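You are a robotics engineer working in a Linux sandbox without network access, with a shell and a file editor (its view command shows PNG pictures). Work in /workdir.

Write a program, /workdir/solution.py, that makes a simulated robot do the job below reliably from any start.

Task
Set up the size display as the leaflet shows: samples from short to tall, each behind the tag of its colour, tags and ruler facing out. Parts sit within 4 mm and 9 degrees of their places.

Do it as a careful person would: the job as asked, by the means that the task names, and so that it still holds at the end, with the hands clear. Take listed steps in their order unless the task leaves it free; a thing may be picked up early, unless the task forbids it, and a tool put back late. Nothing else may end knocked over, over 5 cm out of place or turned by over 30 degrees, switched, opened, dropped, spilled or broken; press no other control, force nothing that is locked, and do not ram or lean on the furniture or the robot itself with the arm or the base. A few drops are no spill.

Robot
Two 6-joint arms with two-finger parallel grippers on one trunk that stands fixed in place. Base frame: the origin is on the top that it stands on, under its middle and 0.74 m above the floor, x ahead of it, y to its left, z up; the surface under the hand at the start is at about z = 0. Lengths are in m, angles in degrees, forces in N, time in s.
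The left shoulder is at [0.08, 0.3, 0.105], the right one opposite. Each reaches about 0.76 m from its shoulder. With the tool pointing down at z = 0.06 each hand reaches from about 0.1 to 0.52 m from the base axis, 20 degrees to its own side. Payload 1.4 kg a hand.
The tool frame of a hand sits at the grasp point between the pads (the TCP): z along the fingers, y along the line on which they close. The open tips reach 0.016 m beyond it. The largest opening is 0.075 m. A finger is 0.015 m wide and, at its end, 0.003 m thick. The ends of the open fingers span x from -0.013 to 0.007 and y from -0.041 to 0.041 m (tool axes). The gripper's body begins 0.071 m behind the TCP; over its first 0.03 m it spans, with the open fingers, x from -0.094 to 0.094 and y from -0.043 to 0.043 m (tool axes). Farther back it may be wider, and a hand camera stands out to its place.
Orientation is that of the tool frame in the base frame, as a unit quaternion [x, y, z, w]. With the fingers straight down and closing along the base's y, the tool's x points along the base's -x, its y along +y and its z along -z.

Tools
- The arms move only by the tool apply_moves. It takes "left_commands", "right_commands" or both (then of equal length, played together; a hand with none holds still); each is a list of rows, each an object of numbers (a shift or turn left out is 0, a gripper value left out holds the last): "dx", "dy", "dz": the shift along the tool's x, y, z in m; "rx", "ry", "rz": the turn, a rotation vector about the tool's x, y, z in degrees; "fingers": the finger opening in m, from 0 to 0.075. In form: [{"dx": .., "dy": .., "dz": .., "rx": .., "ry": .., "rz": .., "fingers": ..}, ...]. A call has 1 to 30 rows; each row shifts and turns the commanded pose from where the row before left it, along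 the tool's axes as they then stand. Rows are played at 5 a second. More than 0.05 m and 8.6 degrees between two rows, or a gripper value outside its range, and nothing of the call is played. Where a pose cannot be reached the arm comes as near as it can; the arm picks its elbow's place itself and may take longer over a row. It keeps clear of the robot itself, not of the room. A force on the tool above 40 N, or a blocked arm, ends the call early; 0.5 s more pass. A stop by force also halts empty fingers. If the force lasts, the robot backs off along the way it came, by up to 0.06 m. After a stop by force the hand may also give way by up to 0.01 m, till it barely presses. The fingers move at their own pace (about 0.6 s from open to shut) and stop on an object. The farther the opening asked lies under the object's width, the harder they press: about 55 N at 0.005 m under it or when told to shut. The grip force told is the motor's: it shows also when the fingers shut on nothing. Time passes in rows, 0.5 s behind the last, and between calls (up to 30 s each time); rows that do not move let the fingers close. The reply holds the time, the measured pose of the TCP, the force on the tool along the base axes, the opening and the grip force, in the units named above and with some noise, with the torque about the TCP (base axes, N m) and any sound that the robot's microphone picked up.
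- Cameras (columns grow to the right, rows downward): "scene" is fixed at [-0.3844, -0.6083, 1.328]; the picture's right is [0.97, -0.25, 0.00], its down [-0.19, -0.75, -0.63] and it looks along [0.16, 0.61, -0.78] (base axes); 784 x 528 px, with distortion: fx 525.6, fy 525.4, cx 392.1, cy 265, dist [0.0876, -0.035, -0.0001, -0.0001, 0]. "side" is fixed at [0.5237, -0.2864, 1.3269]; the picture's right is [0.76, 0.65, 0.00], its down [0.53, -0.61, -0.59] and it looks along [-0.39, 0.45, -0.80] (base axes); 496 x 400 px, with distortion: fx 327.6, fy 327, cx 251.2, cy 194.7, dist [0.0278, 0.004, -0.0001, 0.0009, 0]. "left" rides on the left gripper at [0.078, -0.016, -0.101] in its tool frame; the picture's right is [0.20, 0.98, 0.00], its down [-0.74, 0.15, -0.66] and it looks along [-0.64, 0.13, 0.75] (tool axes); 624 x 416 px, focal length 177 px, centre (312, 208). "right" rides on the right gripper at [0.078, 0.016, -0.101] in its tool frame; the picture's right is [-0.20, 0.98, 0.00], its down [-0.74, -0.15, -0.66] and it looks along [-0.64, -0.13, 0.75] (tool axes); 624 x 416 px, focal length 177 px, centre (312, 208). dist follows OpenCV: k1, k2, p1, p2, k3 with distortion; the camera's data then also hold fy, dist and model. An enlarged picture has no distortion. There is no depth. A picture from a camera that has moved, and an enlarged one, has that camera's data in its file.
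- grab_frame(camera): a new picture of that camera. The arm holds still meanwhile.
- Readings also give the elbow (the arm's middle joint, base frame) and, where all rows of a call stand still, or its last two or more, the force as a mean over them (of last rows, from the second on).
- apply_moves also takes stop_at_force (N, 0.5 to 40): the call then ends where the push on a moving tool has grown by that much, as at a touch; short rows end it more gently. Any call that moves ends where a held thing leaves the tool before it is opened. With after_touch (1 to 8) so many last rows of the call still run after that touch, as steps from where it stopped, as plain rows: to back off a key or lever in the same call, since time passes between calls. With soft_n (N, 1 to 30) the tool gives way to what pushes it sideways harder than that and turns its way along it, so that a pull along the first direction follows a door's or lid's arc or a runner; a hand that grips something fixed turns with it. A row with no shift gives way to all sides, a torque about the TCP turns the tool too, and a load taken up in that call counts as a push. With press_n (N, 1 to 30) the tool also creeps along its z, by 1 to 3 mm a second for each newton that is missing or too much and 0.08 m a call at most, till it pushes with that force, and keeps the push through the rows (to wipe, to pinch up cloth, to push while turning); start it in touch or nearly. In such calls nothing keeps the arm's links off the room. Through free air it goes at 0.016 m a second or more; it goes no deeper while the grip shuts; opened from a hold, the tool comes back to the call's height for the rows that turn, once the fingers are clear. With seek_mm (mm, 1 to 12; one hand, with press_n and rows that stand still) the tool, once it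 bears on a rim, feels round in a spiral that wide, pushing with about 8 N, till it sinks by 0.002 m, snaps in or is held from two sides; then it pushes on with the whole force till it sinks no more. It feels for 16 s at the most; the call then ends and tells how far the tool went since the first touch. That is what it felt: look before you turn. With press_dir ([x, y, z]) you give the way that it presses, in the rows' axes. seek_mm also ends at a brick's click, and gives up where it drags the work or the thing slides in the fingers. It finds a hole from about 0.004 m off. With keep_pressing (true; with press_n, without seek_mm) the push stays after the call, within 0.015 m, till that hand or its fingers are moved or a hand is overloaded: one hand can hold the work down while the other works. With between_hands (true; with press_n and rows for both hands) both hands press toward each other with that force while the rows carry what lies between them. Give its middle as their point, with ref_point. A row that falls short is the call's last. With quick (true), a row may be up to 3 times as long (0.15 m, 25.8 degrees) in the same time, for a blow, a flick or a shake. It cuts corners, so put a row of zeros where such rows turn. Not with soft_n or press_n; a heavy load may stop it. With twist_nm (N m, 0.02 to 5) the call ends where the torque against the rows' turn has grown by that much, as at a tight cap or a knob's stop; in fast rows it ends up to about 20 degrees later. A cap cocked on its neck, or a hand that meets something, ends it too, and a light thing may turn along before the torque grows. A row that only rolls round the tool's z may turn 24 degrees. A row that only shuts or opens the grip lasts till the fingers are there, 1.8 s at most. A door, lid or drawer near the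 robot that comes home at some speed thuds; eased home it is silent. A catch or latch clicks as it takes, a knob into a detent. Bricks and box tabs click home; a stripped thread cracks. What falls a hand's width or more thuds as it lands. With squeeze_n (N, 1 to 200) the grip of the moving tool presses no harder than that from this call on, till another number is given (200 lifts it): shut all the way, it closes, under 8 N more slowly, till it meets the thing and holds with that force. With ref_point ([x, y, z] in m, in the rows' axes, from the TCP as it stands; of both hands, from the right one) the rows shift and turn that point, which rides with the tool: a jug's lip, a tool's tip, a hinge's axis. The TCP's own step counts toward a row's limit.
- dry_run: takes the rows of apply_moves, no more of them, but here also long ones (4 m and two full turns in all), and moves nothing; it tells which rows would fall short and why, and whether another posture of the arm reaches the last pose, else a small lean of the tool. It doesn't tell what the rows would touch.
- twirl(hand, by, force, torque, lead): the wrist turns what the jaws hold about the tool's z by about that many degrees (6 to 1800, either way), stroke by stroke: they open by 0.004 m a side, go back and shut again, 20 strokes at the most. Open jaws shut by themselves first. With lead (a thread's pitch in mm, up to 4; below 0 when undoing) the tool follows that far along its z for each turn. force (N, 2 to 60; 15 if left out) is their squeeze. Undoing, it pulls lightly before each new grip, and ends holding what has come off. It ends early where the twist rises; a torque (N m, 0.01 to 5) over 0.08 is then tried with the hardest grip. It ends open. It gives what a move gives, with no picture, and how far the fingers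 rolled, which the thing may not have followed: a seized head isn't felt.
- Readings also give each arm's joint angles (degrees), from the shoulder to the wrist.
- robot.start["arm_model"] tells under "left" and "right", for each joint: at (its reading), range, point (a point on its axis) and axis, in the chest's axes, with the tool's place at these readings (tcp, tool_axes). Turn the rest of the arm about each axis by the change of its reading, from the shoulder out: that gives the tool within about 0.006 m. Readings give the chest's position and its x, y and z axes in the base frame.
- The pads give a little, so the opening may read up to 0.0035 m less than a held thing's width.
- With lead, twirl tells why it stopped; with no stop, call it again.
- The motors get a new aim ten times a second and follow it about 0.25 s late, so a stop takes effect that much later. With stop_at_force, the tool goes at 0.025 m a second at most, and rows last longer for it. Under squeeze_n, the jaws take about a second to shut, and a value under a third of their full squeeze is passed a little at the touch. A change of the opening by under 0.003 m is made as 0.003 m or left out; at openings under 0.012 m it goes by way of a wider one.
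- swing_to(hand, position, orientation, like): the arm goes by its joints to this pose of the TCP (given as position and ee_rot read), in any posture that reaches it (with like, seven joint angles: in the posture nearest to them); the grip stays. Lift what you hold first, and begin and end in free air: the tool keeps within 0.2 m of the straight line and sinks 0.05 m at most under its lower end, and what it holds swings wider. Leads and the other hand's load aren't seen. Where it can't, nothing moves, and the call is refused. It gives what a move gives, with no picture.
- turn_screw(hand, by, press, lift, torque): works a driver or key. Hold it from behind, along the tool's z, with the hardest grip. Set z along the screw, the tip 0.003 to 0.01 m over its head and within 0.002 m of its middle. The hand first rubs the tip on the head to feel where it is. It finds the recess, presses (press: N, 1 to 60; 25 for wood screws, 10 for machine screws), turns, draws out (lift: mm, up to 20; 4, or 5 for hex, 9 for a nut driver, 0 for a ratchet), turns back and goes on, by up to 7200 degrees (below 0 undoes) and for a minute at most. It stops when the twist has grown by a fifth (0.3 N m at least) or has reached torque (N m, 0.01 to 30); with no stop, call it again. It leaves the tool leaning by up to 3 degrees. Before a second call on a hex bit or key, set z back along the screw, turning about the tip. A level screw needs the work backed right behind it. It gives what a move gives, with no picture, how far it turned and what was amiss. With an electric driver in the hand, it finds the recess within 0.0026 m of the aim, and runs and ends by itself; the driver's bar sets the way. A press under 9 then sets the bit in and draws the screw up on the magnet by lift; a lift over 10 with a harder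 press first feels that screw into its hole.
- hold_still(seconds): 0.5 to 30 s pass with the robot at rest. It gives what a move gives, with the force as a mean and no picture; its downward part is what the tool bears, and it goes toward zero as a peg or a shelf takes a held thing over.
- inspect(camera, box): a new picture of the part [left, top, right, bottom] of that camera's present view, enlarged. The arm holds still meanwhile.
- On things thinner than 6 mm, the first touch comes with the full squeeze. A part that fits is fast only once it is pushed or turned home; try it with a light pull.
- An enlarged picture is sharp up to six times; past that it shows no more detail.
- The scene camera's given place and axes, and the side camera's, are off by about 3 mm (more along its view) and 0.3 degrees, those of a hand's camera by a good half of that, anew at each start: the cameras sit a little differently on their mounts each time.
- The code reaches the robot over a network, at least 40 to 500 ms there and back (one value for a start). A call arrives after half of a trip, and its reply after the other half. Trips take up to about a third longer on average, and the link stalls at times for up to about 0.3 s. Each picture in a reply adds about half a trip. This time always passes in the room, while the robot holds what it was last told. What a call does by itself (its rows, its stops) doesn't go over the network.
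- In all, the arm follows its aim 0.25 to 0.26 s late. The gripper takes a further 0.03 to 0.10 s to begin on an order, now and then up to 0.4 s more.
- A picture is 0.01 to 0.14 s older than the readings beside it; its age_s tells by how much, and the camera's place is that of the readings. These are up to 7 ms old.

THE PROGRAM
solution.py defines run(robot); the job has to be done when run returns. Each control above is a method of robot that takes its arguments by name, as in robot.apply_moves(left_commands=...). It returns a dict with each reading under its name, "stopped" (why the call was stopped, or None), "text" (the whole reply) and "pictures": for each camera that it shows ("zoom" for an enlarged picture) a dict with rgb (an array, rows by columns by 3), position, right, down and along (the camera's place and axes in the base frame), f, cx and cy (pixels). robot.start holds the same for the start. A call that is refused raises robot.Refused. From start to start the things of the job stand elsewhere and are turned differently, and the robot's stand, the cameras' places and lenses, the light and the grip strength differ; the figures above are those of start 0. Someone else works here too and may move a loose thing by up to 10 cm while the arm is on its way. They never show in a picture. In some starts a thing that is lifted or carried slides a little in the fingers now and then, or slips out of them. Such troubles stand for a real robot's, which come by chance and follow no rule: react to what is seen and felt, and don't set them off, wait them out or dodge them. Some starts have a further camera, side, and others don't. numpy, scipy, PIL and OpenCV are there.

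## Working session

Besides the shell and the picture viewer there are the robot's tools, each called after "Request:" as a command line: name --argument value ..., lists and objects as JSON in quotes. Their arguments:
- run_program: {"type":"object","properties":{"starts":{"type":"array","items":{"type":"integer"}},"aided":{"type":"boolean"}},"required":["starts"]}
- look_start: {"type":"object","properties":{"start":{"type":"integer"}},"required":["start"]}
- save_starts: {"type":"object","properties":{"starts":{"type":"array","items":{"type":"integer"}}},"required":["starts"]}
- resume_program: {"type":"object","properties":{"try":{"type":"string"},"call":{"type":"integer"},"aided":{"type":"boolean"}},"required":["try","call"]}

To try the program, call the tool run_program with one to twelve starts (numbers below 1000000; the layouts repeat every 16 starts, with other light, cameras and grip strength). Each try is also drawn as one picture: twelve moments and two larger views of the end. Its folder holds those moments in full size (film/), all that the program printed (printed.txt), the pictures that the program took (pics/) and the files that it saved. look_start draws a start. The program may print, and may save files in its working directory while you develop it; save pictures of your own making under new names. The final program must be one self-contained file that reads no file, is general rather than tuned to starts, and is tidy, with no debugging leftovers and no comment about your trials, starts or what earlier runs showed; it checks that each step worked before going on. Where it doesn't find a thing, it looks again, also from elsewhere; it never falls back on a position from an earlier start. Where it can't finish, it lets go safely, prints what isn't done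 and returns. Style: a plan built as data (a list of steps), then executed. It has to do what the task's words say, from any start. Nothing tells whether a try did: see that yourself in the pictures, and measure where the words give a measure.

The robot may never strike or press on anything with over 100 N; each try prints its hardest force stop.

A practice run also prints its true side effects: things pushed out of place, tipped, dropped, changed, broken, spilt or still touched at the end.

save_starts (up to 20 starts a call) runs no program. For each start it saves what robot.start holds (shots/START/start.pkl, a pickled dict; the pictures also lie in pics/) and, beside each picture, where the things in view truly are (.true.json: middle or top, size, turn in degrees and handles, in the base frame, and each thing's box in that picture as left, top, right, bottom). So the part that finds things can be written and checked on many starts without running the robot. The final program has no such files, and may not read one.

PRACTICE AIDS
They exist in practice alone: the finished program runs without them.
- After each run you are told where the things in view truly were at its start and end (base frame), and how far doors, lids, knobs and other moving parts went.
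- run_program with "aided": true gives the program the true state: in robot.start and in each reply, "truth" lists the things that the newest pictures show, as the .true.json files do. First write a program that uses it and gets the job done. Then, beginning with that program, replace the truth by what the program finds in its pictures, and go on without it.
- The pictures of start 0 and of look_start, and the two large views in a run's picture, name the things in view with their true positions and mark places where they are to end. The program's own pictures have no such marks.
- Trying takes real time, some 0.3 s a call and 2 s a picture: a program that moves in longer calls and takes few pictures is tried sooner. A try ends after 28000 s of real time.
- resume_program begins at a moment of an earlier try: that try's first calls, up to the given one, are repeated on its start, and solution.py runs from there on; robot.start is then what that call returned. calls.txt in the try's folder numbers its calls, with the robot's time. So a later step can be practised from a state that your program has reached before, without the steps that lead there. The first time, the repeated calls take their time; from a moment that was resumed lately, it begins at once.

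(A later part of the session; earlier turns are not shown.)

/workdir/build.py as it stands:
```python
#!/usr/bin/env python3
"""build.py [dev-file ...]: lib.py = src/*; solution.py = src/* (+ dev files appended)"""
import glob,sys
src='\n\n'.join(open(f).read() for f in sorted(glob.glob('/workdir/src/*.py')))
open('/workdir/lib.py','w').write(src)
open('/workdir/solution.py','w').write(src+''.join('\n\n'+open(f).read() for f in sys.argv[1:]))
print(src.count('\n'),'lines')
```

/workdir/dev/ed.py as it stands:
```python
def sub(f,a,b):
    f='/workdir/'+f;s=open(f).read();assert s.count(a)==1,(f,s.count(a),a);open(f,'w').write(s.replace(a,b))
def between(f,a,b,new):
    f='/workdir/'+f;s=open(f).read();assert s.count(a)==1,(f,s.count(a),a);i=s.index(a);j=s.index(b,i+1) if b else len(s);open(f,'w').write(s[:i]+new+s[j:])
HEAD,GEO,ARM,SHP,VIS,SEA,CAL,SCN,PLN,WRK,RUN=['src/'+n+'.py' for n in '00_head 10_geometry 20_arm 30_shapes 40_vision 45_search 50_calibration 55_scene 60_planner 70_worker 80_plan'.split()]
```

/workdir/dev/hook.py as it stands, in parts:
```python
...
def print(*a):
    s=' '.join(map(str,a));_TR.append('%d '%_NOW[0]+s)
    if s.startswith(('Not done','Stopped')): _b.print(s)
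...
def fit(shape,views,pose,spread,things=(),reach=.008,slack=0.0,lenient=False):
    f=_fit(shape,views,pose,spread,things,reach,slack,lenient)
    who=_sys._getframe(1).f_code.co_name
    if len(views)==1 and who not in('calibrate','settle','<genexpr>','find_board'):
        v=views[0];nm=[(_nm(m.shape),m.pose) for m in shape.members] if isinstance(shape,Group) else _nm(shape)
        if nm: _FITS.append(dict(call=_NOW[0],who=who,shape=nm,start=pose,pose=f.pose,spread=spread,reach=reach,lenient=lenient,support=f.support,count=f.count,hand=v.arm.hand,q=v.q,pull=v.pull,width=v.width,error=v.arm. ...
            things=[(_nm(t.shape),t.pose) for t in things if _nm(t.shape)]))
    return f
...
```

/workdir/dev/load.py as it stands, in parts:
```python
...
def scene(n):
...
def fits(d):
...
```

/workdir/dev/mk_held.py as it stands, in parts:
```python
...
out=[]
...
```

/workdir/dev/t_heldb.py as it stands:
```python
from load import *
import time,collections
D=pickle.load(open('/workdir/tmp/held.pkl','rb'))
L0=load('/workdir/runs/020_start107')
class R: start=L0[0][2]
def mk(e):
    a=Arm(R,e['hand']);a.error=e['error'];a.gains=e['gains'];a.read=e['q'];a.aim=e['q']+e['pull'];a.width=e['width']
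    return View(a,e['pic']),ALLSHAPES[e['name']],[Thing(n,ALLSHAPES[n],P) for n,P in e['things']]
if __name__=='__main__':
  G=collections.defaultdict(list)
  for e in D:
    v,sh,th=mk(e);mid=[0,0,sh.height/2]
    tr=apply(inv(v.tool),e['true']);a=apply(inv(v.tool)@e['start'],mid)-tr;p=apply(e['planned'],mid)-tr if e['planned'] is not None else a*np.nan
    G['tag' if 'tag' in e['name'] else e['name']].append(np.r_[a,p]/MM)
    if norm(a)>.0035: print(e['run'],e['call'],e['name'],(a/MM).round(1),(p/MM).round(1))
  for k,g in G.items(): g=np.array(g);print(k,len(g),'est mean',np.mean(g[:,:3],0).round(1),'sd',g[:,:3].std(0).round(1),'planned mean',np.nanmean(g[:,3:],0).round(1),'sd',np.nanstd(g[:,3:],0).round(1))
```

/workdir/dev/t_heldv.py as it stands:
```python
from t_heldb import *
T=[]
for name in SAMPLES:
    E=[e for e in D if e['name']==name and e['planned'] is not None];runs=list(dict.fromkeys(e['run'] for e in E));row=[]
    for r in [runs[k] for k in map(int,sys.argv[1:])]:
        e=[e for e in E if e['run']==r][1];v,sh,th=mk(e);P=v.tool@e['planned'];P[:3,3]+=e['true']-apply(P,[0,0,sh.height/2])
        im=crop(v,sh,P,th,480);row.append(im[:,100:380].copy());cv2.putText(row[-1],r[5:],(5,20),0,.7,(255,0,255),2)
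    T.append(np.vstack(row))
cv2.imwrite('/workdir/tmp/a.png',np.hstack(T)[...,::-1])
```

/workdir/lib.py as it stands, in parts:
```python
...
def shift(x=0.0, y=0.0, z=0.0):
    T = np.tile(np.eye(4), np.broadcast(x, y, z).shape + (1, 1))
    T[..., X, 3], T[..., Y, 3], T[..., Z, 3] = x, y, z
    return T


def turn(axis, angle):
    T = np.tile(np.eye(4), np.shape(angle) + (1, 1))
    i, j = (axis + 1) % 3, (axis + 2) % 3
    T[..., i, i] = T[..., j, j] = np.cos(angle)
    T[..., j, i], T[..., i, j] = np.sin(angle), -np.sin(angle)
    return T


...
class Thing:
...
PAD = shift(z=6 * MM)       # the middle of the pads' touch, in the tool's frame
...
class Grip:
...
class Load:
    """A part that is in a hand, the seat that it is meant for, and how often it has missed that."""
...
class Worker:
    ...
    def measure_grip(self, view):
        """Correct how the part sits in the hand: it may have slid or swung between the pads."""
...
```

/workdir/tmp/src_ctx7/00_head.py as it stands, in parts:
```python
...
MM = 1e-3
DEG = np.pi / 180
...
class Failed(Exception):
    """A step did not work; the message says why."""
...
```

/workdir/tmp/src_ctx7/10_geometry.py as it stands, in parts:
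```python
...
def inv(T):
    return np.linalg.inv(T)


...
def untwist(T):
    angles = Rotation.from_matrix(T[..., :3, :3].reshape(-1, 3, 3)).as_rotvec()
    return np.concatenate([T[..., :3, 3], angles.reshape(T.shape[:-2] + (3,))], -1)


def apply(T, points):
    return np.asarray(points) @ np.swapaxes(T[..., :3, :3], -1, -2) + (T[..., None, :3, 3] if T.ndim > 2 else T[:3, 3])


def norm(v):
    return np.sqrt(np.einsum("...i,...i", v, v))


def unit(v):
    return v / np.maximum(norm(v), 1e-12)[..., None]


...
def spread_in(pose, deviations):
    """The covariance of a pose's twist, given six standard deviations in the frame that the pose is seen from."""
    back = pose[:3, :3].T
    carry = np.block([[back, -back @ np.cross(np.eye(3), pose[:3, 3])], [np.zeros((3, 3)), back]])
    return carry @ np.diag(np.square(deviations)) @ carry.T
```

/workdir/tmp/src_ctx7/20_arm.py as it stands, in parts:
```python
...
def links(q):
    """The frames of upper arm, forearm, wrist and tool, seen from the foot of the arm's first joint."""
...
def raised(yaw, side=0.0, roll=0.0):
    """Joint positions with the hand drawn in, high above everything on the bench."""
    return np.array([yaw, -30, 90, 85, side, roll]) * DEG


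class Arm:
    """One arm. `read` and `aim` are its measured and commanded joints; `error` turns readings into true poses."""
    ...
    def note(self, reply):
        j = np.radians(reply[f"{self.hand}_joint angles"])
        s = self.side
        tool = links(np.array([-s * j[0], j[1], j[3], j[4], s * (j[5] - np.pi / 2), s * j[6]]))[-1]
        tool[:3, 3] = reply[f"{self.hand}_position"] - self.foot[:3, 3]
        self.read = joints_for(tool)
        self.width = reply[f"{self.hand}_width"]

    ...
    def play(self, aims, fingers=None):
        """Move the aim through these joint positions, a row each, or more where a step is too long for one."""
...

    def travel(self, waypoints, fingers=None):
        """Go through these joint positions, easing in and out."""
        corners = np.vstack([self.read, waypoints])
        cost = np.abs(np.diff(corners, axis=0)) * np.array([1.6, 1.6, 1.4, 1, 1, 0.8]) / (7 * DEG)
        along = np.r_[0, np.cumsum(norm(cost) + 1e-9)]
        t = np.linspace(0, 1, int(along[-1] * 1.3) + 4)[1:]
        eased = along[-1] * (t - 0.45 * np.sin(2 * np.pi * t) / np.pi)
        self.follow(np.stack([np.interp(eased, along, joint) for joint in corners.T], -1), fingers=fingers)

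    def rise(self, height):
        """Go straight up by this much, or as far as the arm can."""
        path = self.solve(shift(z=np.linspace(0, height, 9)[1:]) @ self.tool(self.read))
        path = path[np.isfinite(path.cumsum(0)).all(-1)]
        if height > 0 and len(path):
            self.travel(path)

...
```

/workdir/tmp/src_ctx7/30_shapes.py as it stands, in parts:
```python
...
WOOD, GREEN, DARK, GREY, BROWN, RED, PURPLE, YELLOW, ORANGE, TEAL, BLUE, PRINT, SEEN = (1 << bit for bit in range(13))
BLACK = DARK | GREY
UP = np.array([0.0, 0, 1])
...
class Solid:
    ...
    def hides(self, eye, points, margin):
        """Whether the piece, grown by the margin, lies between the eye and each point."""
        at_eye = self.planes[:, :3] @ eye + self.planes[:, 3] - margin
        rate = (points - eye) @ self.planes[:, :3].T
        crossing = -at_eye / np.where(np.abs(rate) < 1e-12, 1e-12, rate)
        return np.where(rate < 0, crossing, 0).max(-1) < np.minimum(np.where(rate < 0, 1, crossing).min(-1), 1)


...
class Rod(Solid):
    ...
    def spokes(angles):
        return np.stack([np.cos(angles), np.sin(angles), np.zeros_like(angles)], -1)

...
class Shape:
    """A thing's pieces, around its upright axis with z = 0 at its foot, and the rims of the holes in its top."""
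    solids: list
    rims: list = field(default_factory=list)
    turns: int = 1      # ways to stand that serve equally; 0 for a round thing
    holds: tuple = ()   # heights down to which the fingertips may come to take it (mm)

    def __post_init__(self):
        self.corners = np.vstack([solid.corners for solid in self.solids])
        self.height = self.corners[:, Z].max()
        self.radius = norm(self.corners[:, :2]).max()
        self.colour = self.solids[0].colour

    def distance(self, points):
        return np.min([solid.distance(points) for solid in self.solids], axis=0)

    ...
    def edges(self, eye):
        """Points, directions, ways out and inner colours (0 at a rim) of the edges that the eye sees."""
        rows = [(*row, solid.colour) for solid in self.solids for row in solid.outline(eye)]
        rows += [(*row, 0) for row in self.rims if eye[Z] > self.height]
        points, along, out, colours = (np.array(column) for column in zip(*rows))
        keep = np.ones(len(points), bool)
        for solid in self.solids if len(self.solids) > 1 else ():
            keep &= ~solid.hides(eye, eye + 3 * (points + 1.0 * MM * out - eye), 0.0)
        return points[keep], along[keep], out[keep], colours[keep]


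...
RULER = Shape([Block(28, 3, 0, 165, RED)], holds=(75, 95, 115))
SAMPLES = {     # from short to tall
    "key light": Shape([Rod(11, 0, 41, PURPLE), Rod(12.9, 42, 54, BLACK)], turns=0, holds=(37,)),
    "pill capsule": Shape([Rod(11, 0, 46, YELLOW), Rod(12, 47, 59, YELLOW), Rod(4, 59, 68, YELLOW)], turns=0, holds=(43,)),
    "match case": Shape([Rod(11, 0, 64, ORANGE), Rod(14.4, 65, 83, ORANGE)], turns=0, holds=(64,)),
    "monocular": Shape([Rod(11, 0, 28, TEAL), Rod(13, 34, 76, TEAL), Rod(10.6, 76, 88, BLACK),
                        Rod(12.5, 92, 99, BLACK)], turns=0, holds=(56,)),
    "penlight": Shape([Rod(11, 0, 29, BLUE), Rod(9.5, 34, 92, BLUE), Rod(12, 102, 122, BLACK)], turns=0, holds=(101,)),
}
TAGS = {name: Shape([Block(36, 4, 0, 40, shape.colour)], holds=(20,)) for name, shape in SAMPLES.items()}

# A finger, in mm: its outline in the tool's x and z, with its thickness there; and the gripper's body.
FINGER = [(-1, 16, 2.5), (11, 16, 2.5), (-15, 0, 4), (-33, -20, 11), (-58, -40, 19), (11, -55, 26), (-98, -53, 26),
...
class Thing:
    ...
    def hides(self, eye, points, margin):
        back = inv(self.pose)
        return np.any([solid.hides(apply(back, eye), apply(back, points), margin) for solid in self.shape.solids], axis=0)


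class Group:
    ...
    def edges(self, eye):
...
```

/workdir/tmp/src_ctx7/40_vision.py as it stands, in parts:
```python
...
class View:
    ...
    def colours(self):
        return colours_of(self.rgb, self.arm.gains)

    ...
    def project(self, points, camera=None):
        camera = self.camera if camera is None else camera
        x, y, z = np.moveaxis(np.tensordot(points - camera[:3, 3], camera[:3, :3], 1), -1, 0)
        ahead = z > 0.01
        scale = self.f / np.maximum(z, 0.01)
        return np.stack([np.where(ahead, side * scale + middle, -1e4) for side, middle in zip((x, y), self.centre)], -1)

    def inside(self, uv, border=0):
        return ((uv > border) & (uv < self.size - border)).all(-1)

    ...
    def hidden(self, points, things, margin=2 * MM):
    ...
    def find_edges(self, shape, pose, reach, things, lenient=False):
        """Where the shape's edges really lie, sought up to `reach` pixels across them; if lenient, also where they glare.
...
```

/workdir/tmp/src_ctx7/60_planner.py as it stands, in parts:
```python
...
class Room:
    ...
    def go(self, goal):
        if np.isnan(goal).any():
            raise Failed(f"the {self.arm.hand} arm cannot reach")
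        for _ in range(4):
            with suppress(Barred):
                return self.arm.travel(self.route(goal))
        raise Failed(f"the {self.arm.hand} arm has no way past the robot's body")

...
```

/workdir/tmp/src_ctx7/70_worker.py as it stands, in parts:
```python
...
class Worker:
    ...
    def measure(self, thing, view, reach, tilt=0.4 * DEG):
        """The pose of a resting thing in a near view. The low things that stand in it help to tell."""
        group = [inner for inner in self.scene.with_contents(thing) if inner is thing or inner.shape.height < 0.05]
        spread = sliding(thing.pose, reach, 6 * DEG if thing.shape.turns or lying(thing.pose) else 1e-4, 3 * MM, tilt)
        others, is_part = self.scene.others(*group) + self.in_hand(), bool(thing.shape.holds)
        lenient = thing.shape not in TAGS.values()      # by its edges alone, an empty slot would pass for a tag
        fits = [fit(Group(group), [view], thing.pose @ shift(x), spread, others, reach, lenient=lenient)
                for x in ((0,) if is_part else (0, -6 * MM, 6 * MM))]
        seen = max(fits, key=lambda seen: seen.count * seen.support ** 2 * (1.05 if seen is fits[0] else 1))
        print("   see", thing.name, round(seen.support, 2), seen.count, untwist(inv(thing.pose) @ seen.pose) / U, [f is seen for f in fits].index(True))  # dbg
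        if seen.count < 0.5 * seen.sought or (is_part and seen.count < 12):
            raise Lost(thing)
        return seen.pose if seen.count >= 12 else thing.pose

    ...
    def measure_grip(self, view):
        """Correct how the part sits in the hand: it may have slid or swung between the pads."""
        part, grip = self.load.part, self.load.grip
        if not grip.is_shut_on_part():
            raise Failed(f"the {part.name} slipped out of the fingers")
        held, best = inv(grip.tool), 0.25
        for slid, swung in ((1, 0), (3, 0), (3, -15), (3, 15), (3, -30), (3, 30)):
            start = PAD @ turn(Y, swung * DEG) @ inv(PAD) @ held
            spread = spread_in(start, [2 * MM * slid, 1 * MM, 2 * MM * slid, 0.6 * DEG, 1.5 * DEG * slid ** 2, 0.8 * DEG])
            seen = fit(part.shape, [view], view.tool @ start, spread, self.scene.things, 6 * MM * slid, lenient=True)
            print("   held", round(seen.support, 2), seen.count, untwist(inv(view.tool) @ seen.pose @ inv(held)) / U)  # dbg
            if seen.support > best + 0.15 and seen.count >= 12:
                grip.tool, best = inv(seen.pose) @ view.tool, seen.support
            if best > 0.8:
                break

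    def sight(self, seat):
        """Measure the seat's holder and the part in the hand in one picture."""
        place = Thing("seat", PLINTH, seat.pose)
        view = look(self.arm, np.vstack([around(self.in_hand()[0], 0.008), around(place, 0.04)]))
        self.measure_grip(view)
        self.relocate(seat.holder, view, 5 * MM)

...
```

```bash
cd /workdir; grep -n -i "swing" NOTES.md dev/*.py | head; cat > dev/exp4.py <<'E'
def run(robot):
    np.set_printoptions(precision=2,suppress=True,linewidth=170)
    arm=Arm(robot,'left')
    arm.rise(0.03)
    arm.travel([raised(10)])
    def lead(tag): print(tag,(arm.aim-arm.read)/DEG)
    def swing():
        T=arm.foot@arm.command
        r0=robot.hold_still(seconds=0.5)
        r=robot.swing_to(hand='left',position=T[:3,3].tolist(),orientation=Rotation.from_matrix(T[:3,:3]).as_quat().tolist(),like=list(r0['left_joint angles']))
        arm.note(r);print(r['clock']-r0['clock'],r['text'][:60].replace('\n','|'),[k for k in r if k not in r0])
    def bracket(tag):
        q=arm.aim.copy();out=[]
        for s in (1,-1):
            arm.play([q+s*4*DEG,q+s*2*DEG,q,q]);out.append(arm.aim-arm.read)
        print(tag,'mean lead',np.mean(out,0)/DEG,'half',(out[1]-out[0])/2/DEG)
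    lead('travel');bracket('fresh')
    swing();lead('swing0');bracket('after swing0')
    arm.note(robot.apply_moves(left_commands=[dict(dx=0.006,dy=0.008,rz=1.5)]));lead('spoilt');bracket('spoilt')
    swing();lead('swing1');bracket('after swing1')
    swing();lead('swing2');bracket('after swing2')
E
python3 build.py dev/exp4.py
```

```text
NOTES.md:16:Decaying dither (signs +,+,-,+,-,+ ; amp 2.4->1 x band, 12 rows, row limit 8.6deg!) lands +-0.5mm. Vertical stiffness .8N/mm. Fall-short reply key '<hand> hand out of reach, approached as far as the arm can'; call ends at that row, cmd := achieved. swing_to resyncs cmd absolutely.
dev/exp1.py:11:    T=a.tool();a.robot.swing_to(hand=a.hand,position=r[a.hand+'_position'],orientation=r[a.hand+'_ee_rot']) if 0 else None
dev/exp2.py:17:    T=a.foot@links(a.read)[-1];a.robot.swing_to(hand=a.hand,position=[float(v) for v in T[:3,3]],orientation=[float(v) for v in Rotation.from_matrix(T[:3,:3]).as_quat()]);a.aim=a.read.copy();a.play([a.aim])
1935 lines
```

Request:
run_program --starts '[99]'

```text
start 99: the program crashed; ended at 7 s after 5 calls; force stops 0; side effects: none; picture: runs/021_start99/film.png
truly, at the start (base frame, m): display board middle [0.342, 0.284, 0.014], turned 83.0 degrees; plinth middle [-0.022, 0.228, 0.014], turned -86.0 degrees; key light middle [0.223, -0.098, 0.027], turned -168.0 degrees; size tag middle [0.168, 0.15, 0.032], turned -85.0 degrees; plinth middle [0.447, 0.491, 0.014], turned 22.0 degrees; pill capsule middle [0.23, 0.178, 0.034], turned -25.0 degrees; size tag middle [0.155, 0.309, 0.032], turned -85.0 degrees; plinth middle [0.049, 0.455, 0.014], turned -159.0 degrees; match case middle [0.235, 0.111, 0.042], turned -3.0 degrees; size tag middle [0.173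, 0.097, 0.032], turned -85.0 degrees; plinth middle [0.134, 0.511, 0.014], turned -149.0 degrees; monocular middle [0.112, -0.054, 0.05], turned -123.0 degrees; size tag middle [0.16, 0.256, 0.032], turned -85.0 degrees; plinth middle [0.312, 0.488, 0.014], turned -6.0 degrees; penlight middle [0.251, 0.018, 0.066], turned -90.0 degrees; size tag middle [0.164, 0.203, 0.032], turned -85.0 degrees
truly, at the end (base frame, m): display board middle [0.342, 0.284, 0.014], turned 83.0 degrees; short ruler middle [0.153, 0.359, 0.087], turned -85.0 degrees; plinth middle [-0.022, 0.228, 0.014], turned -86.0 degrees; key light middle [0.223, -0.098, 0.027], turned -168.0 degrees; size tag middle [0.168, 0.15, 0.032], turned -85.0 degrees; plinth middle [0.447, 0.491, 0.014], turned 22.0 degrees; pill capsule middle [0.23, 0.178, 0.034], turned -25.0 degrees; size tag middle [0.155, 0.309, 0.032], turned -85.0 degrees; plinth middle [0.049, 0.455, 0.014], turned -159.0 degrees; match case middle [0.235, 0.111, 0.042], turned -3.0 degrees; size tag middle [0.173, 0.097, 0.032], turned -85.0 degrees; plinth middle [0.134, 0.511, 0.014], turned -149.0 degrees; monocular middle [0.112, -0.054, 0.05], turned -123.0 degrees; size tag middle [0.16, 0.256, 0.032], turned -85.0 degrees; plinth middle [0.312, 0.488, 0.014], turned -6.0 degrees; penlight middle [0.251, 0.018, 0.066], turned -90.0 degrees
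travel [-0.21 -0.49  0.62 -0.49  0.32  0.11]
Traceback (most recent call last):
  File "solution.py", line 1954, in run
    lead('travel');bracket('fresh')
                   ~~~~~~~^^^^^^^^^
  File "solution.py", line 1952, in bracket
    arm.play([q+s*4*DEG,q+s*2*DEG,q,q]);out.append(arm.aim-arm.read)
    ~~~~~~~~^^^^^^^^^^^^^^^^^^^^^^^^^^^
  File "solution.py", line 259, in play
    self.send(aims[first:first + 30], fingers if first == 1 else None)
    ~~~~~~~~~^^^^^^^^^^^^^^^^^^^^^^^^^^^^^^^^^^^^^^^^^^^^^^^^^^^^^^^^^
  File "solution.py", line 240, in send
    raise Barred(f"the {self.hand} arm would meet the robot's body")
<run_path>.Barred: the left arm would meet the robot's body
```

```bash
cd /workdir; sed -i 's/arm.travel(\[raised(10)\])/arm.travel([np.array([10,-10,80,70,10,20])*DEG])/' dev/exp4.py; python3 build.py dev/exp4.py
```

```text
1935 lines
```

Request:
run_program --starts '[99]'

```text
start 99: the program ran to its end; ended at 30 s after 31 calls; force stops 0; side effects: none; picture: runs/022_start99/film.png
truly, at the start (base frame, m): display board middle [0.342, 0.284, 0.014], turned 83.0 degrees; plinth middle [-0.022, 0.228, 0.014], turned -86.0 degrees; key light middle [0.223, -0.098, 0.027], turned -168.0 degrees; size tag middle [0.168, 0.15, 0.032], turned -85.0 degrees; plinth middle [0.447, 0.491, 0.014], turned 22.0 degrees; pill capsule middle [0.23, 0.178, 0.034], turned -25.0 degrees; size tag middle [0.155, 0.309, 0.032], turned -85.0 degrees; plinth middle [0.049, 0.455, 0.014], turned -159.0 degrees; match case middle [0.235, 0.111, 0.042], turned -3.0 degrees; size tag middle [0.173, 0.097, 0.032], turned -85.0 degrees; plinth middle [0.134, 0.511, 0.014], turned -149.0 degrees; monocular middle [0.112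, -0.054, 0.05], turned -123.0 degrees; size tag middle [0.16, 0.256, 0.032], turned -85.0 degrees; plinth middle [0.312, 0.488, 0.014], turned -6.0 degrees; penlight middle [0.251, 0.018, 0.066], turned -90.0 degrees; size tag middle [0.164, 0.203, 0.032], turned -85.0 degrees
truly, at the end (base frame, m): display board middle [0.342, 0.284, 0.014], turned 83.0 degrees; short ruler middle [0.153, 0.359, 0.087], turned -85.0 degrees; plinth middle [-0.022, 0.228, 0.014], turned -86.0 degrees; key light middle [0.223, -0.098, 0.027], turned -168.0 degrees; size tag middle [0.168, 0.15, 0.032], turned -85.0 degrees; plinth middle [0.447, 0.491, 0.014], turned 22.0 degrees; pill capsule middle [0.23, 0.178, 0.034], turned -25.0 degrees; size tag middle [0.155, 0.309, 0.032], turned -85.0 degrees; plinth middle [0.049, 0.455, 0.014], turned -159.0 degrees; match case middle [0.235, 0.111, 0.042], turned -3.0 degrees; size tag middle [0.173, 0.097, 0.032], turned -85.0 degrees; plinth middle [0.134, 0.511, 0.014], turned -149.0 degrees; monocular middle [0.112, -0.054, 0.05], turned -123.0 degrees; size tag middle [0.16, 0.256, 0.032], turned -85.0 degrees; plinth middle [0.312, 0.488, 0.014], turned -6.0 degrees; penlight middle [0.251, 0.018, 0.066], turned -90.0 degrees
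travel [ 0.29 -0.95  0.86 -1.06  0.32  0.41]
fresh mean lead [ 0.07 -0.   -0.34 -0.    0.01  0.01] half [0.35 0.13 1.04 0.42 0.25 0.15]
0.9000000000000004 clock: 11.1|left_position: [0.3612, 0.3681, 0.2997]|left_ee_ []
swing0 [0.28 0.1  0.52 0.44 0.19 0.29]
after swing0 mean lead [-0.18  0.24 -0.27 -0.21  0.16  0.11] half [-0.13  0.74 -0.2   1.16  0.52  0.67]
spoilt [-1.34  1.89 -3.28  1.04  0.84  2.44]
spoilt mean lead [-1.1   2.31 -3.67  1.41  0.74  2.34] half [0.27 0.45 0.72 0.43 0.48 0.28]
0.9000000000000021 clock: 20.8|left_position: [0.3591, 0.3702, 0.2941]|left_ee_ []
swing1 [-0.43  0.41 -0.78  0.74  0.8   0.81]
after swing1 mean lead [-0.19  0.31 -0.45  0.24  0.22  0.27] half [0.38 0.62 0.55 0.58 0.36 0.42]
0.8000000000000007 clock: 26.2|left_position: [0.3609, 0.3677, 0.2998]|left_ee_ []
swing2 [ 0.24  0.54 -0.02  0.92  0.38  0.28]
after swing2 mean lead [ 0.26  0.48 -1.27  0.74 -0.21 -0.16] half [0.08 0.69 0.24 0.88 0.66 0.51]
```

```bash
cd /workdir/dev; export OMP_NUM_THREADS=1; PYTHONPATH=. python3 - <<'E'
from ed import *
sub(ARM,'''        j = np.radians(reply[f"{self.hand}_joint angles"])
        s = self.side
''','''        self.angles = reply[f"{self.hand}_joint angles"]
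        j, s = np.radians(self.angles), self.side
''')
sub(ARM,'''    def travel(self, waypoints, fingers=None):
        """Go through these joint positions, easing in and out."""
''','''    def anchor(self):
        """Set the aim to where the arm is. Near its own body the robot trims moves without telling, so the aim can stray."""
        aim, tool = self.read, self.foot @ links(self.read)[-1]
        with suppress(self.robot.Refused):
            self.note(self.robot.swing_to(hand=self.hand, position=tool[:3, 3].tolist(), like=list(self.angles),
                                          orientation=Rotation.from_matrix(tool[:3, :3]).as_quat().tolist()))
            self.aim, self.command = aim, links(aim)[-1]

    def travel(self, waypoints, fingers=None):
        """Go through these joint positions, easing in and out."""
''')
sub(PLN,'''            raise Failed(f"the {self.arm.hand} arm cannot reach")
        for _ in range(4):''','''            raise Failed(f"the {self.arm.hand} arm cannot reach")
        self.arm.anchor()
        for _ in range(4):''')
E
cd ..; python3 build.py dev/hook.py; cd dev; python3 t_heldv.py 0 2; cat mk_held.py
```

```text
1944 lines
from load import *
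out=[]
for d in sorted(glob.glob('/workdir/runs/01[89]_*')+glob.glob('/workdir/runs/02[0-9]_*')):
    if not os.path.exists(d+'/fits.pkl'): continue
    L=load(d);F=fits(d);calls=sorted({f['call'] for f in F});prev=None
    for i in calls:
        fs=[f for f in F if f['call']==i];hf=[f for f in fs if f['who']=='measure_grip'];bf=[f for f in fs if not isinstance(f['shape'],str) and f['shape'][0][0]=='board']
        if hf and not bf: prev=hf[0];continue
        if not(hf and bf): continue
        h=hf[0];b=max(bf,key=lambda f:f['count']*f['support']**2);name=h['shape'];k=i
        while not L[k][2].get('truth'): k-=1
        T=L[k][2]['truth'];B=[t for t in T if t['name']=='display board']
        if not B: continue
        B=standing(*B[0]['centre'][:2],B[0]['yaw']*DEG);v,sh,th=h['make']();est=apply(inv(b['pose'])@h['pose'],[0,0,sh.height/2])
        c=[(apply(inv(B),t['centre']),t) for t in T if t['name']==('size tag' if 'tag' in name else 'short ruler' if name=='ruler' else name)]
        c=[x for x in c if norm(x[0]-est)<.03 and x[0][2]>sh.height/2+.028]
        if not c or b['support']<.7: continue
        c=min(c,key=lambda x:norm(x[0]-est))
        planned=None
        if prev is not None and prev['shape']==name: pv=prev['make']()[0];planned=inv(pv.tool)@prev['start']
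        out.append(dict(run=d[-8:].strip('_'),call=i,name=name,hand=h['hand'],q=h['q'],pull=h['pull'],width=h['width'],error=h['error'],gains=h['gains'],pic=dict(rgb=v.rgb,f=v.f,cx=v.centre[0],cy=v.centre[1]),
            things=h['things'],start=h['start'],planned=planned,true=apply(b['pose'],c[0]),tilt=c[1].get('tilt',0),board=b['pose']))
pickle.dump(out,open('/workdir/tmp/held.pkl','wb'));print(len(out))
```

View /workdir/tmp/a.png

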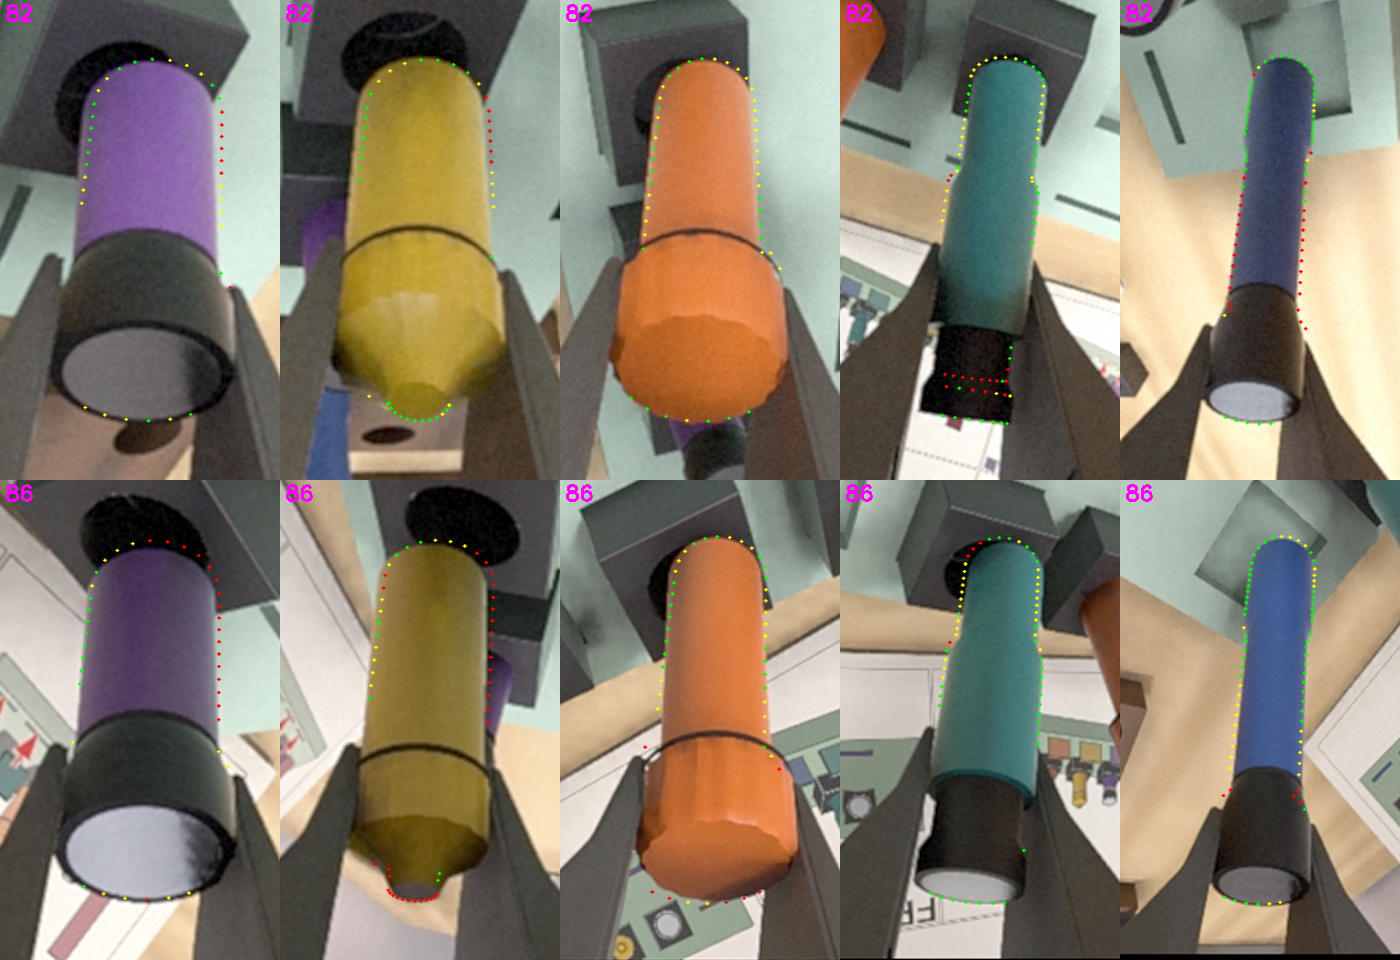

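```bash
cd /workdir/dev; export OMP_NUM_THREADS=1; PYTHONPATH=. python3 - <<'E'
from ed import *
sub(SHP,'''    holds: tuple = ()   # heights down to which the fingertips may come to take it (mm)
''','''    holds: tuple = ()   # heights down to which the fingertips may come to take it (mm)
    band: tuple = ()    # radius and height of the ring at which a round thing's first colour ends (mm)
''')
sub(SHP,'''        points, along, out, colours = (np.array(column) for column in zip(*rows))
        keep = np.ones(len(points), bool)
        for solid in self.solids if len(self.solids) > 1 else ():
            keep &= ~solid.hides(eye, eye + 3 * (points + 1.0 * MM * out - eye), 0.0)
        return points[keep], along[keep], out[keep], colours[keep]
''','''        points, _, out, _ = (np.array(column) for column in zip(*rows))
        keep = np.ones(len(points), bool)
        for solid in self.solids if len(self.solids) > 1 else ():
            keep &= ~solid.hides(eye, eye + 3 * (points + 1.0 * MM * out - eye), 0.0)
        rows = list(itertools.compress(rows, keep))
        if self.band and norm(eye[:2]) > 3 * self.radius:
            rows += [((out * self.band[0] + UP * self.band[1]) * MM, np.cross(UP, out), UP, self.colour)
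                     for out in Rod.spokes(np.arctan2(eye[Y], eye[X]) + np.linspace(-0.8, 0.8, 10))]
        return [np.array(column) for column in zip(*rows)]
''')
between(SHP,'SAMPLES = {','TAGS = {','''SAMPLES = {     # from short to tall
    "key light": Shape([Rod(11, 0, 41, PURPLE), Rod(12.9, 42, 54, BLACK)], turns=0, holds=(37,), band=(12.9, 41)),
    "pill capsule": Shape([Rod(11, 0, 46, YELLOW), Rod(12, 47, 59, YELLOW), Rod(4, 59, 68, YELLOW)],
                          turns=0, holds=(43,), band=(12, 46)),
    "match case": Shape([Rod(11, 0, 64, ORANGE), Rod(14.4, 65, 83, ORANGE)], turns=0, holds=(64,), band=(14.4, 64)),
    "monocular": Shape([Rod(11, 0, 28, TEAL), Rod(13, 34, 76, TEAL), Rod(10.6, 76, 88, BLACK), Rod(12.5, 92, 99, BLACK)],
                       turns=0, holds=(56,), band=(10.6, 76)),
    "penlight": Shape([Rod(11, 0, 29, BLUE), Rod(9.5, 34, 92, BLUE), Rod(12, 102, 122, BLACK)],
                      turns=0, holds=(101,), band=(9.5, 92)),
}
''')
E
grep -n "TAGS = " ../src/30_shapes.py; cd ..; python3 build.py dev/hook.py; cd dev; cat > t_dim.py <<'E'
from t_heldb import *
R_=collections.defaultdict(list)
for e in D:
    if e['name'] not in SAMPLES: continue
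    v,sh,th=mk(e);mid=[0,0,sh.height/2]
    P=v.tool@(e['planned'] if e['planned'] is not None else inv(v.tool)@e['start']);P[:3,3]+=e['true']-apply(P,mid)
    eye=apply(inv(P),v.camera[:3,3]);ray=unit(mid-eye)
    C=np.diag([1.5e-3**2]*3+[(2*DEG)**2]*3);C[:3,:3]-=np.outer(ray,ray)*(1.5e-3**2-.1e-3**2)
    A=np.eye(6);A[:3,3:]=np.cross(np.eye(3),mid).T*-1 if 0 else np.array([np.cross(mid,a) for a in np.eye(3)]).T
    C=A@C@A.T
    band=sh.band;sh.band=()
    f=fit(sh,[v],P,C,th,3*MM,lenient=True);sh.band=band
    if f.support<.6: continue
    P=f.pose;eye=apply(inv(P),v.camera[:3,3]);pts,al,out,col=sh.edges(eye);uv=v.project(apply(P,pts));keep=v.inside(uv,4);keep[keep]=~v.hidden(apply(P,pts[keep]),th)
    off,sl=v.find_edges(sh,P,9,th,True);pts,al,out=pts[keep],al[keep],out[keep]
    for p,a,o,x,s in zip(pts,al,out,off,sl):
        if np.isnan(x): continue
        if a[2]>.9: k='side r%.1f %s'%(norm(p[:2])/MM,'lo' if p[2]<.03 else 'hi');val=x/(s[:3]@o)
        elif o[2]>.99: k='band';val=x/s[2]
        else: k='arc z%.0f r%.1f'%(p[2]/MM,norm(p[:2])/MM);val=x/norm(s[:3])
        R_[e['name'],k].append(val/MM)
for k in sorted(R_):
    x=np.array(R_[k])
    if len(x)>30: print(k,len(x),np.percentile(x,[10,25,50,75,90]).round(2))
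E
python3 t_dim.py
```

```text
170:TAGS = {name: Shape([Block(36, 4, 0, 40, shape.colour)], holds=(20,)) for name, shape in SAMPLES.items()}
1951 lines
('key light', 'arc z0 r11.0') 288 [-0.16 -0.08 -0.03  0.03  0.11]
('key light', 'arc z42 r12.9') 49 [-0.68 -0.32  0.08  0.61  1.1 ]
('key light', 'arc z54 r12.9') 150 [-0.64 -0.12 -0.04 -0.    0.04]
('key light', 'band') 237 [-2.61 -2.11 -1.68 -1.25 -0.81]
('key light', 'side r11.0 hi') 44 [-0.24 -0.14  0.    0.22  0.49]
('key light', 'side r11.0 lo') 423 [-0.38 -0.17 -0.05  0.03  0.12]
('match case', 'arc z0 r11.0') 608 [-0.12 -0.07 -0.02  0.06  0.16]
('match case', 'arc z65 r14.4') 123 [-1.52 -1.21 -0.86 -0.37  0.05]
('match case', 'arc z83 r14.4') 354 [-0.72 -0.33 -0.1   0.03  0.15]
('match case', 'band') 500 [1.29 1.65 2.06 2.42 2.71]
('match case', 'side r11.0 hi') 498 [-0.39 -0.28 -0.1   0.01  0.14]
('match case', 'side r11.0 lo') 708 [-0.42 -0.15 -0.04  0.04  0.11]
('monocular', 'arc z0 r11.0') 500 [-0.11 -0.06  0.01  0.14  0.31]
('monocular', 'arc z34 r13.0') 212 [-0.76 -0.47 -0.21  0.07  0.21]
('monocular', 'arc z92 r12.5') 87 [-1.1   0.    0.23  0.42  0.58]
('monocular', 'arc z99 r12.5') 262 [-0.98 -0.88 -0.03  0.02  0.07]
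('monocular', 'band') 404 [-3.77 -3.19 -2.32 -0.46  0.16]
('monocular', 'side r10.6 hi') 86 [-1.07 -0.14 -0.02  0.02  0.06]
('monocular', 'side r11.0 lo') 756 [-0.71 -0.2   0.08  0.27  0.45]
('monocular', 'side r13.0 hi') 210 [-0.6  -0.41 -0.14 -0.03  0.07]
('penlight', 'arc z0 r11.0') 432 [-1.15 -0.1  -0.03  0.03  0.1 ]
('penlight', 'arc z102 r12.0') 74 [-0.67 -0.56 -0.09  0.07  0.28]
('penlight', 'arc z122 r12.0') 202 [-0.07 -0.04 -0.    0.02  0.04]
('penlight', 'arc z29 r11.0') 144 [-1.06 -0.54 -0.25 -0.11  0.  ]
('penlight', 'arc z92 r9.5') 52 [0.32 0.45 0.58 2.07 2.58]
('penlight', 'band') 360 [0.01 0.52 0.72 0.93 1.04]
('penlight', 'side r11.0 lo') 648 [-1.36 -0.5  -0.04  0.03  0.13]
('penlight', 'side r9.5 hi') 990 [-0.3  -0.23 -0.16 -0.08 -0.03]
('pill capsule', 'arc z0 r11.0') 500 [-0.16 -0.07 -0.02  0.04  0.15]
('pill capsule', 'arc z47 r12.0') 44 [-0.97 -0.72 -0.38  0.24  0.36]
('pill capsule', 'arc z59 r12.0') 147 [-1.86 -0.89  0.48  1.06  2.25]
('pill capsule', 'arc z68 r4.0') 500 [-2.35 -0.08 -0.02  0.02  0.06]
('pill capsule', 'band') 384 [0.14 0.64 0.91 1.13 1.25]
('pill capsule', 'side r11.0 hi') 103 [-0.49 -0.31 -0.09 -0.    0.16]
('pill capsule', 'side r11.0 lo') 721 [-0.87 -0.47 -0.04  0.07  0.19]
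('pill capsule', 'side r4.0 hi') 48 [-2.17 -1.25 -0.91  1.1   1.19]
```

```bash
cd /workdir/dev; export OMP_NUM_THREADS=1; cat > t_dim2.py <<'E'
from t_heldb import *
for name,sh in SAMPLES.items():
  rows=[]
  for e in D:
    if e['name']!=name: continue
    v,sh,th=mk(e);mid=[0,0,sh.height/2]
    P=v.tool@(e['planned'] if e['planned'] is not None else inv(v.tool)@e['start']);P[:3,3]+=e['true']-apply(P,mid)
    eye=apply(inv(P),v.camera[:3,3]);ray=unit(mid-eye)
    C=np.diag([1.5e-3**2]*3+[(2*DEG)**2]*3);C[:3,:3]-=np.outer(ray,ray)*(1.5e-3**2-.1e-3**2)
    A=np.eye(6);A[:3,3:]=np.array([np.cross(mid,a) for a in np.eye(3)]).T;C=A@C@A.T
    band=sh.band;sh.band=()
    f=fit(sh,[v],P,C,th,3*MM,lenient=True);sh.band=band
    if f.support<.7: continue
    P=f.pose;eye=apply(inv(P),v.camera[:3,3]);pts,al,out,col=sh.edges(eye);uv=v.project(apply(P,pts));keep=v.inside(uv,4);keep[keep]=~v.hidden(apply(P,pts[keep]),th)
    off,sl=v.find_edges(sh,P,14,th,True);pts,al,out=pts[keep],al[keep],out[keep];b=(out[:,2]>.99)&np.isfinite(off)
    ang=np.degrees(np.arccos(unit(eye-[0,0,band[1]*MM])[2]))
    for p,x,s in zip(pts[b],off[b],sl[b]): k=norm(s[:3]);rows.append((s[:3]@unit(p*[1,1,0])/k,s[2]/k,x/k/MM,ang))
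  r=np.array(rows);s=least_squares(lambda p:r[:,:2]@p-r[:,2],[0,0],loss='soft_l1',f_scale=.1)
  print(name,len(r),'r,z',(np.array(sh.band)+s.x).round(2),'res',np.percentile(s.fun,[5,25,75,95]).round(2),'angles',np.percentile(r[:,3],[0,25,50,75,100]).round())
E
python3 t_dim2.py
```

```text
key light 237 r,z [11.05 37.22] res [-0.49 -0.18  0.2   0.39] angles [41. 48. 49. 56. 63.]
pill capsule 384 r,z [12.73 47.67] res [-0.27 -0.12  0.15  0.55] angles [36. 49. 56. 56. 63.]
match case 490 r,z [14.29 65.93] res [-0.58 -0.21  0.23  0.68] angles [26. 41. 42. 47. 49.]
monocular 404 r,z [13.95 76.88] res [-1.48 -0.3   0.21  0.42] angles [46. 48. 55. 57. 80.]
penlight 360 r,z [ 9.25 92.41] res [-0.25 -0.13  0.14  0.62] angles [44. 45. 46. 52. 53.]
```

```bash
cd /workdir/dev; export OMP_NUM_THREADS=1; PYTHONPATH=. python3 - <<'E'
from ed import *
between(SHP,'SAMPLES = {','TAGS = {','''SAMPLES = {     # from short to tall
    "key light": Shape([Rod(11, 0, 37, PURPLE), Rod(12.9, 42, 54, BLACK)], turns=0, holds=(37,), band=(11, 37.2)),
    "pill capsule": Shape([Rod(11, 0, 47, YELLOW), Rod(12, 48, 59, YELLOW), Rod(4, 59, 68, YELLOW)],
                          turns=0, holds=(43,), band=(12.6, 47.6)),
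    "match case": Shape([Rod(11, 0, 65, ORANGE), Rod(14.3, 66, 83, ORANGE)], turns=0, holds=(64,), band=(14.3, 66)),
    "monocular": Shape([Rod(11, 0, 28, TEAL), Rod(13, 34, 76, TEAL), Rod(10.6, 76, 88, BLACK), Rod(12.5, 92, 99, BLACK)],
                       turns=0, holds=(56,), band=(13, 76)),
    "penlight": Shape([Rod(11, 0, 28, BLUE), Rod(9.3, 34, 92, BLUE), Rod(12, 102, 122, BLACK)],
                      turns=0, holds=(101,), band=(9.3, 92.4)),
}
''')
E
cd ..; python3 build.py dev/hook.py; cd dev; cat > t_held2.py <<'E'
from t_heldb import *
class W(Worker):
    def __init__(s): pass
import lib;lib.print=lambda *a:None
def est(e,held,n=3):
    v,sh,th=mk(e);w=W();w.arm=v.arm
    class S: things=th
    w.scene=S;g=Grip(v.arm,inv(held),v.arm.width+.001);w.load=Load(Thing(e['name'],sh),g,None)
    try:
        for _ in range(n): w.measure_grip(v)
    except Failed: return None
    return apply(inv(g.tool),[0,0,sh.height/2])-apply(inv(v.tool),e['true']),inv(g.tool)
if __name__=='__main__':
  G=collections.defaultdict(list);rng=np.random.default_rng(0);names=SAMPLES if len(sys.argv)<3 else sys.argv[2:]
  for e in D[::int(sys.argv[1])]:
    if not any(n==e['name'] or n=='tag' and 'tag' in e['name'] for n in names) or e['planned'] is None: continue
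    v,sh,th=mk(e);mid=[0,0,sh.height/2]
    T=e['planned'].copy();T[:3,3]+=apply(inv(v.tool),e['true'])-apply(T,mid)
    out=[]
    for start in (e['planned'],T@shift(z=5*MM),PAD@turn(Y,rng.choice([-12,12])*DEG)@inv(PAD)@T):
        r=est(e,start);out.append(r[0]/MM if r else np.full(3,np.nan))
    G['tag' if 'tag' in e['name'] else e['name']].append(np.array(out))
    if not np.abs(out).max()<3: print(e['run'],e['call'],e['name'],np.round(out,1).tolist())
  for k,g in G.items():
    g=np.array(g);print(k,len(g),*['| %s %s'%(np.nanmean(g[:,i],0).round(1),np.nanstd(g[:,i],0).round(1)) for i in range(3)])
E
time python3 t_held2.py 1
```

```text
1951 lines
start82 399 match case [[-1.2, -0.4, 1.0], [0.4, -0.8, -1.5], [-7.4, -0.2, 1.0]]
start86 370 pill capsule [[-0.6, -0.4, 0.1], [-0.5, -0.4, -0.0], [-4.8, -0.1, 0.5]]
start86 419 match case [[-1.4, 0.9, 3.0], [-0.3, 0.7, 1.2], [-0.2, 0.8, 0.6]]
start91 348 key light [[-1.5, -1.2, 3.7], [-0.2, -0.6, 0.6], [-0.2, -0.6, 0.6]]
start91 378 pill capsule [[-0.4, -0.5, -0.7], [-0.4, -0.5, -0.9], [-1.3, -0.9, 4.3]]
start91 380 pill capsule [[-0.4, -0.7, -0.8], [-0.3, -0.8, -1.0], [-2.2, -1.5, 3.3]]
start91 431 pill capsule [[-0.6, 0.8, -0.3], [-0.6, 0.9, -0.4], [-2.9, -0.1, 5.0]]
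start91 529 match case [[-0.5, 0.1, 3.0], [-0.1, 0.2, 1.9], [-0.1, 0.2, 1.9]]
start104 420 pill capsule [[-0.2, -2.4, -1.2], [-0.2, -2.4, -1.2], [-2.9, -1.5, 5.2]]
start104 423 pill capsule [[0.6, -1.4, -1.2], [0.6, -1.4, -1.0], [-2.2, -0.4, 5.4]]
start102 413 key light [[-1.9, 1.3, 4.0], [-0.5, 0.9, 1.0], [-0.6, 0.9, 1.0]]
start102 416 key light [[-1.9, 0.6, 3.1], [-0.5, 0.2, 0.1], [-0.6, 0.3, 0.2]]
start106 524 match case [[0.0, 0.2, 0.3], [0.4, 0.1, -0.3], [-23.9, 0.4, -3.1]]
start99 526 key light [[-1.1, 0.3, 3.2], [1.0, -0.4, -1.3], [1.0, -0.4, -1.3]]
start99 528 key light [[-1.1, 0.5, 3.1], [0.7, -0.2, -1.0], [0.7, -0.2, -1.0]]
key light 24 | [-1.1  0.   1.3] [0.7 0.8 1.4] | [-0.5 -0.1 -0.2] [0.7 0.7 0.6] | [-0.6 -0.1 -0. ] [0.7 0.7 0.8]
pill capsule 42 | [-0.5 -0.  -0.5] [0.9 0.8 1. ] | [-0.3  0.  -0.8] [0.8 0.8 0.9] | [-0.8  0.   0.1] [1.2 0.7 1.9]
match case 51 | [-0.7  0.3  1. ] [0.7 0.8 1. ] | [-0.2  0.2 -0.1] [0.7 0.8 1.1] | [-1.   0.3  0.5] [3.5 0.8 1.1]
monocular 42 | [-0.4 -0.4  0.5] [0.9 1.  1.1] | [-0.2 -0.5  0.1] [0.9 1.  0.9] | [-0.8 -0.3  1.2] [0.7 0.9 1.1]
penlight 36 | [-0.9 -0.  -0.3] [0.9 0.8 0.5] | [-0.8 -0.  -0.5] [0.9 0.8 0.6] | [-0.9 -0.  -0.4] [0.9 0.8 0.5]
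real	2m18.529s
user	2m16.497s
sys	0m1.485s
```

```bash
cd /workdir/dev; export OMP_NUM_THREADS=1; cat ../src/45_search.py | sed -n 1,200p | grep -n -A12 "def sliding\|def merit\|def settle\|def rests"; PYTHONPATH=. python3 - <<'E'
from ed import *
between(WRK,'''        held, best = inv(grip.tool), 0.25''','''    def sight(''','''        held, fits = inv(grip.tool), []
        for swung, slid in itertools.product((0, -12, 12, -26, 26), (0, -7)):
            start, doubt = PAD @ turn(Y, swung * DEG) @ inv(PAD) @ held @ shift(z=slid * MM), 2 if fits else 1
            spread = spread_in(start, [2 * MM * doubt, 1 * MM, 2 * MM * doubt, 0.6 * DEG, 1.5 * DEG * doubt ** 2, 0.8 * DEG])
            fits.append(fit(part.shape, [view], view.tool @ start, spread, self.scene.things, 6 * MM * doubt, lenient=True))
            if fits[0].support > 0.92:
                break
        seen = best_of(fits, 1.2)
        print("   held", round(seen.support, 2), seen.count, untwist(inv(view.tool) @ seen.pose @ inv(held)) / U, [f is seen for f in fits].index(True), round(fits[0].support, 2))  # dbg
        if seen.support > 0.4 and seen.count >= 12:
            grip.tool = inv(seen.pose) @ view.tool

''')
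sub(WRK,'''        seen = max(fits, key=lambda seen: seen.count * seen.support ** 2 * (1.05 if seen is fits[0] else 1))
''','''        seen = best_of(fits, 1.05)
''')
s=open(VIS).read()+'''

def best_of(fits, bonus):
    """The fit that the pictures bear out best; the first, which is the expected one, gets a bonus."""
    return max(fits, key=lambda seen: seen.count * seen.support ** 2 * (bonus if seen is fits[0] else 1))
''';open(VIS,'w').write(s)
E
cd ..; python3 build.py dev/hook.py; cd dev; time python3 t_held2.py 1 "key light" "pill capsule" "match case" monocular penlight plinth tag ruler
```

```text
56:def sliding(pose, along, yaw, up=0.3 * MM, tilt=0.1 * DEG):
57-    """The covariance of the twist of a thing that may have slid and turned on a level top."""
58-    return spread_in(shift(*-pose[:3, 3]) @ pose, [along, along, up, tilt, tilt, yaw])
59-
60-
61:def settle(shape, views, pose, things, reach=10 * MM, yaw=10 * DEG):
62-    """Fit a thing that rests near this pose to the views that show it best."""
63-    views = best_views(views, shape, pose, things)
64-    if not views:
65-        return Fit(pose, 0, 0, np.zeros((6, 6)))
66-    loose = (1.5 * MM, 2 * DEG) if lying(pose) else ()
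67-    return fit(shape, views, pose, sliding(pose, reach, yaw, *loose), things, reach, slack=2 * MM)
68-
69-
70-def search(shape, views, rest, things, allowed, tries=5):
71-    """Fits of a thing that rests in this way on one of the allowed cells, the best first."""
72-    body = apply(rest, np.vstack([solid.corners for solid in shape.solids if solid.colour == shape.colour]))
73-    rest = shift(*-body.mean(0)[:2]) @ rest
--
93:def rests(shape):
94-    """The ways in which a part may have come to rest: standing, or lying on its side."""
95-    radius = (shape.solids[0].corners[:, Y].max() + shape.corners[:, Y].max()) / 2
96-    return [np.eye(4), turn(X, np.pi / 2) @ shift(y=radius)]
97-
98-
99:def merit(seen):
100-    return seen.support * seen.count / (seen.count + 15)
101-
102-
103-def find_leaflets(views, things):
104-    """A leaflet is a leaning sheet of print with none beside, above or below it."""
105-    heights = np.array([-0.03, 0.03, 0.09, 0.15, 0.21, 0.26, 0.33])      # along the sheet
106-    levels = apply(LEAFLET_LEAN, UP * heights[:, None])
107-
108-    def template(x, y):
109-        for height, (_, back, _) in zip(heights, levels):
110-            line = np.abs(y - back) < CELL
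111-            sheet, beside = line & (np.abs(x) < 0.2), line & (np.abs(x) > 0.22) & (np.abs(x) < 0.27)
1952 linesTraceback (most recent call last):
  File "<stdin>", line 18, in <module>
FileNotFoundError: [Errno 2] No such file or directory: 'src/40_vision.py'
Traceback (most recent call last):
  File "/workdir/dev/t_held2.py", line 21, in <module>
    r=est(e,start);out.append(r[0]/MM if r else np.full(3,np.nan))
  File "/workdir/dev/t_held2.py", line 10, in est
    for _ in range(n): w.measure_grip(v)
                       ~~~~~~~~~~~~~~^^^
  File "/workdir/lib.py", line 1643, in measure_grip
    seen = best_of(fits, 1.2)
           ^^^^^^^
NameError: name 'best_of' is not defined

real	0m0.931s
user	0m0.636s
sys	0m0.237s
```

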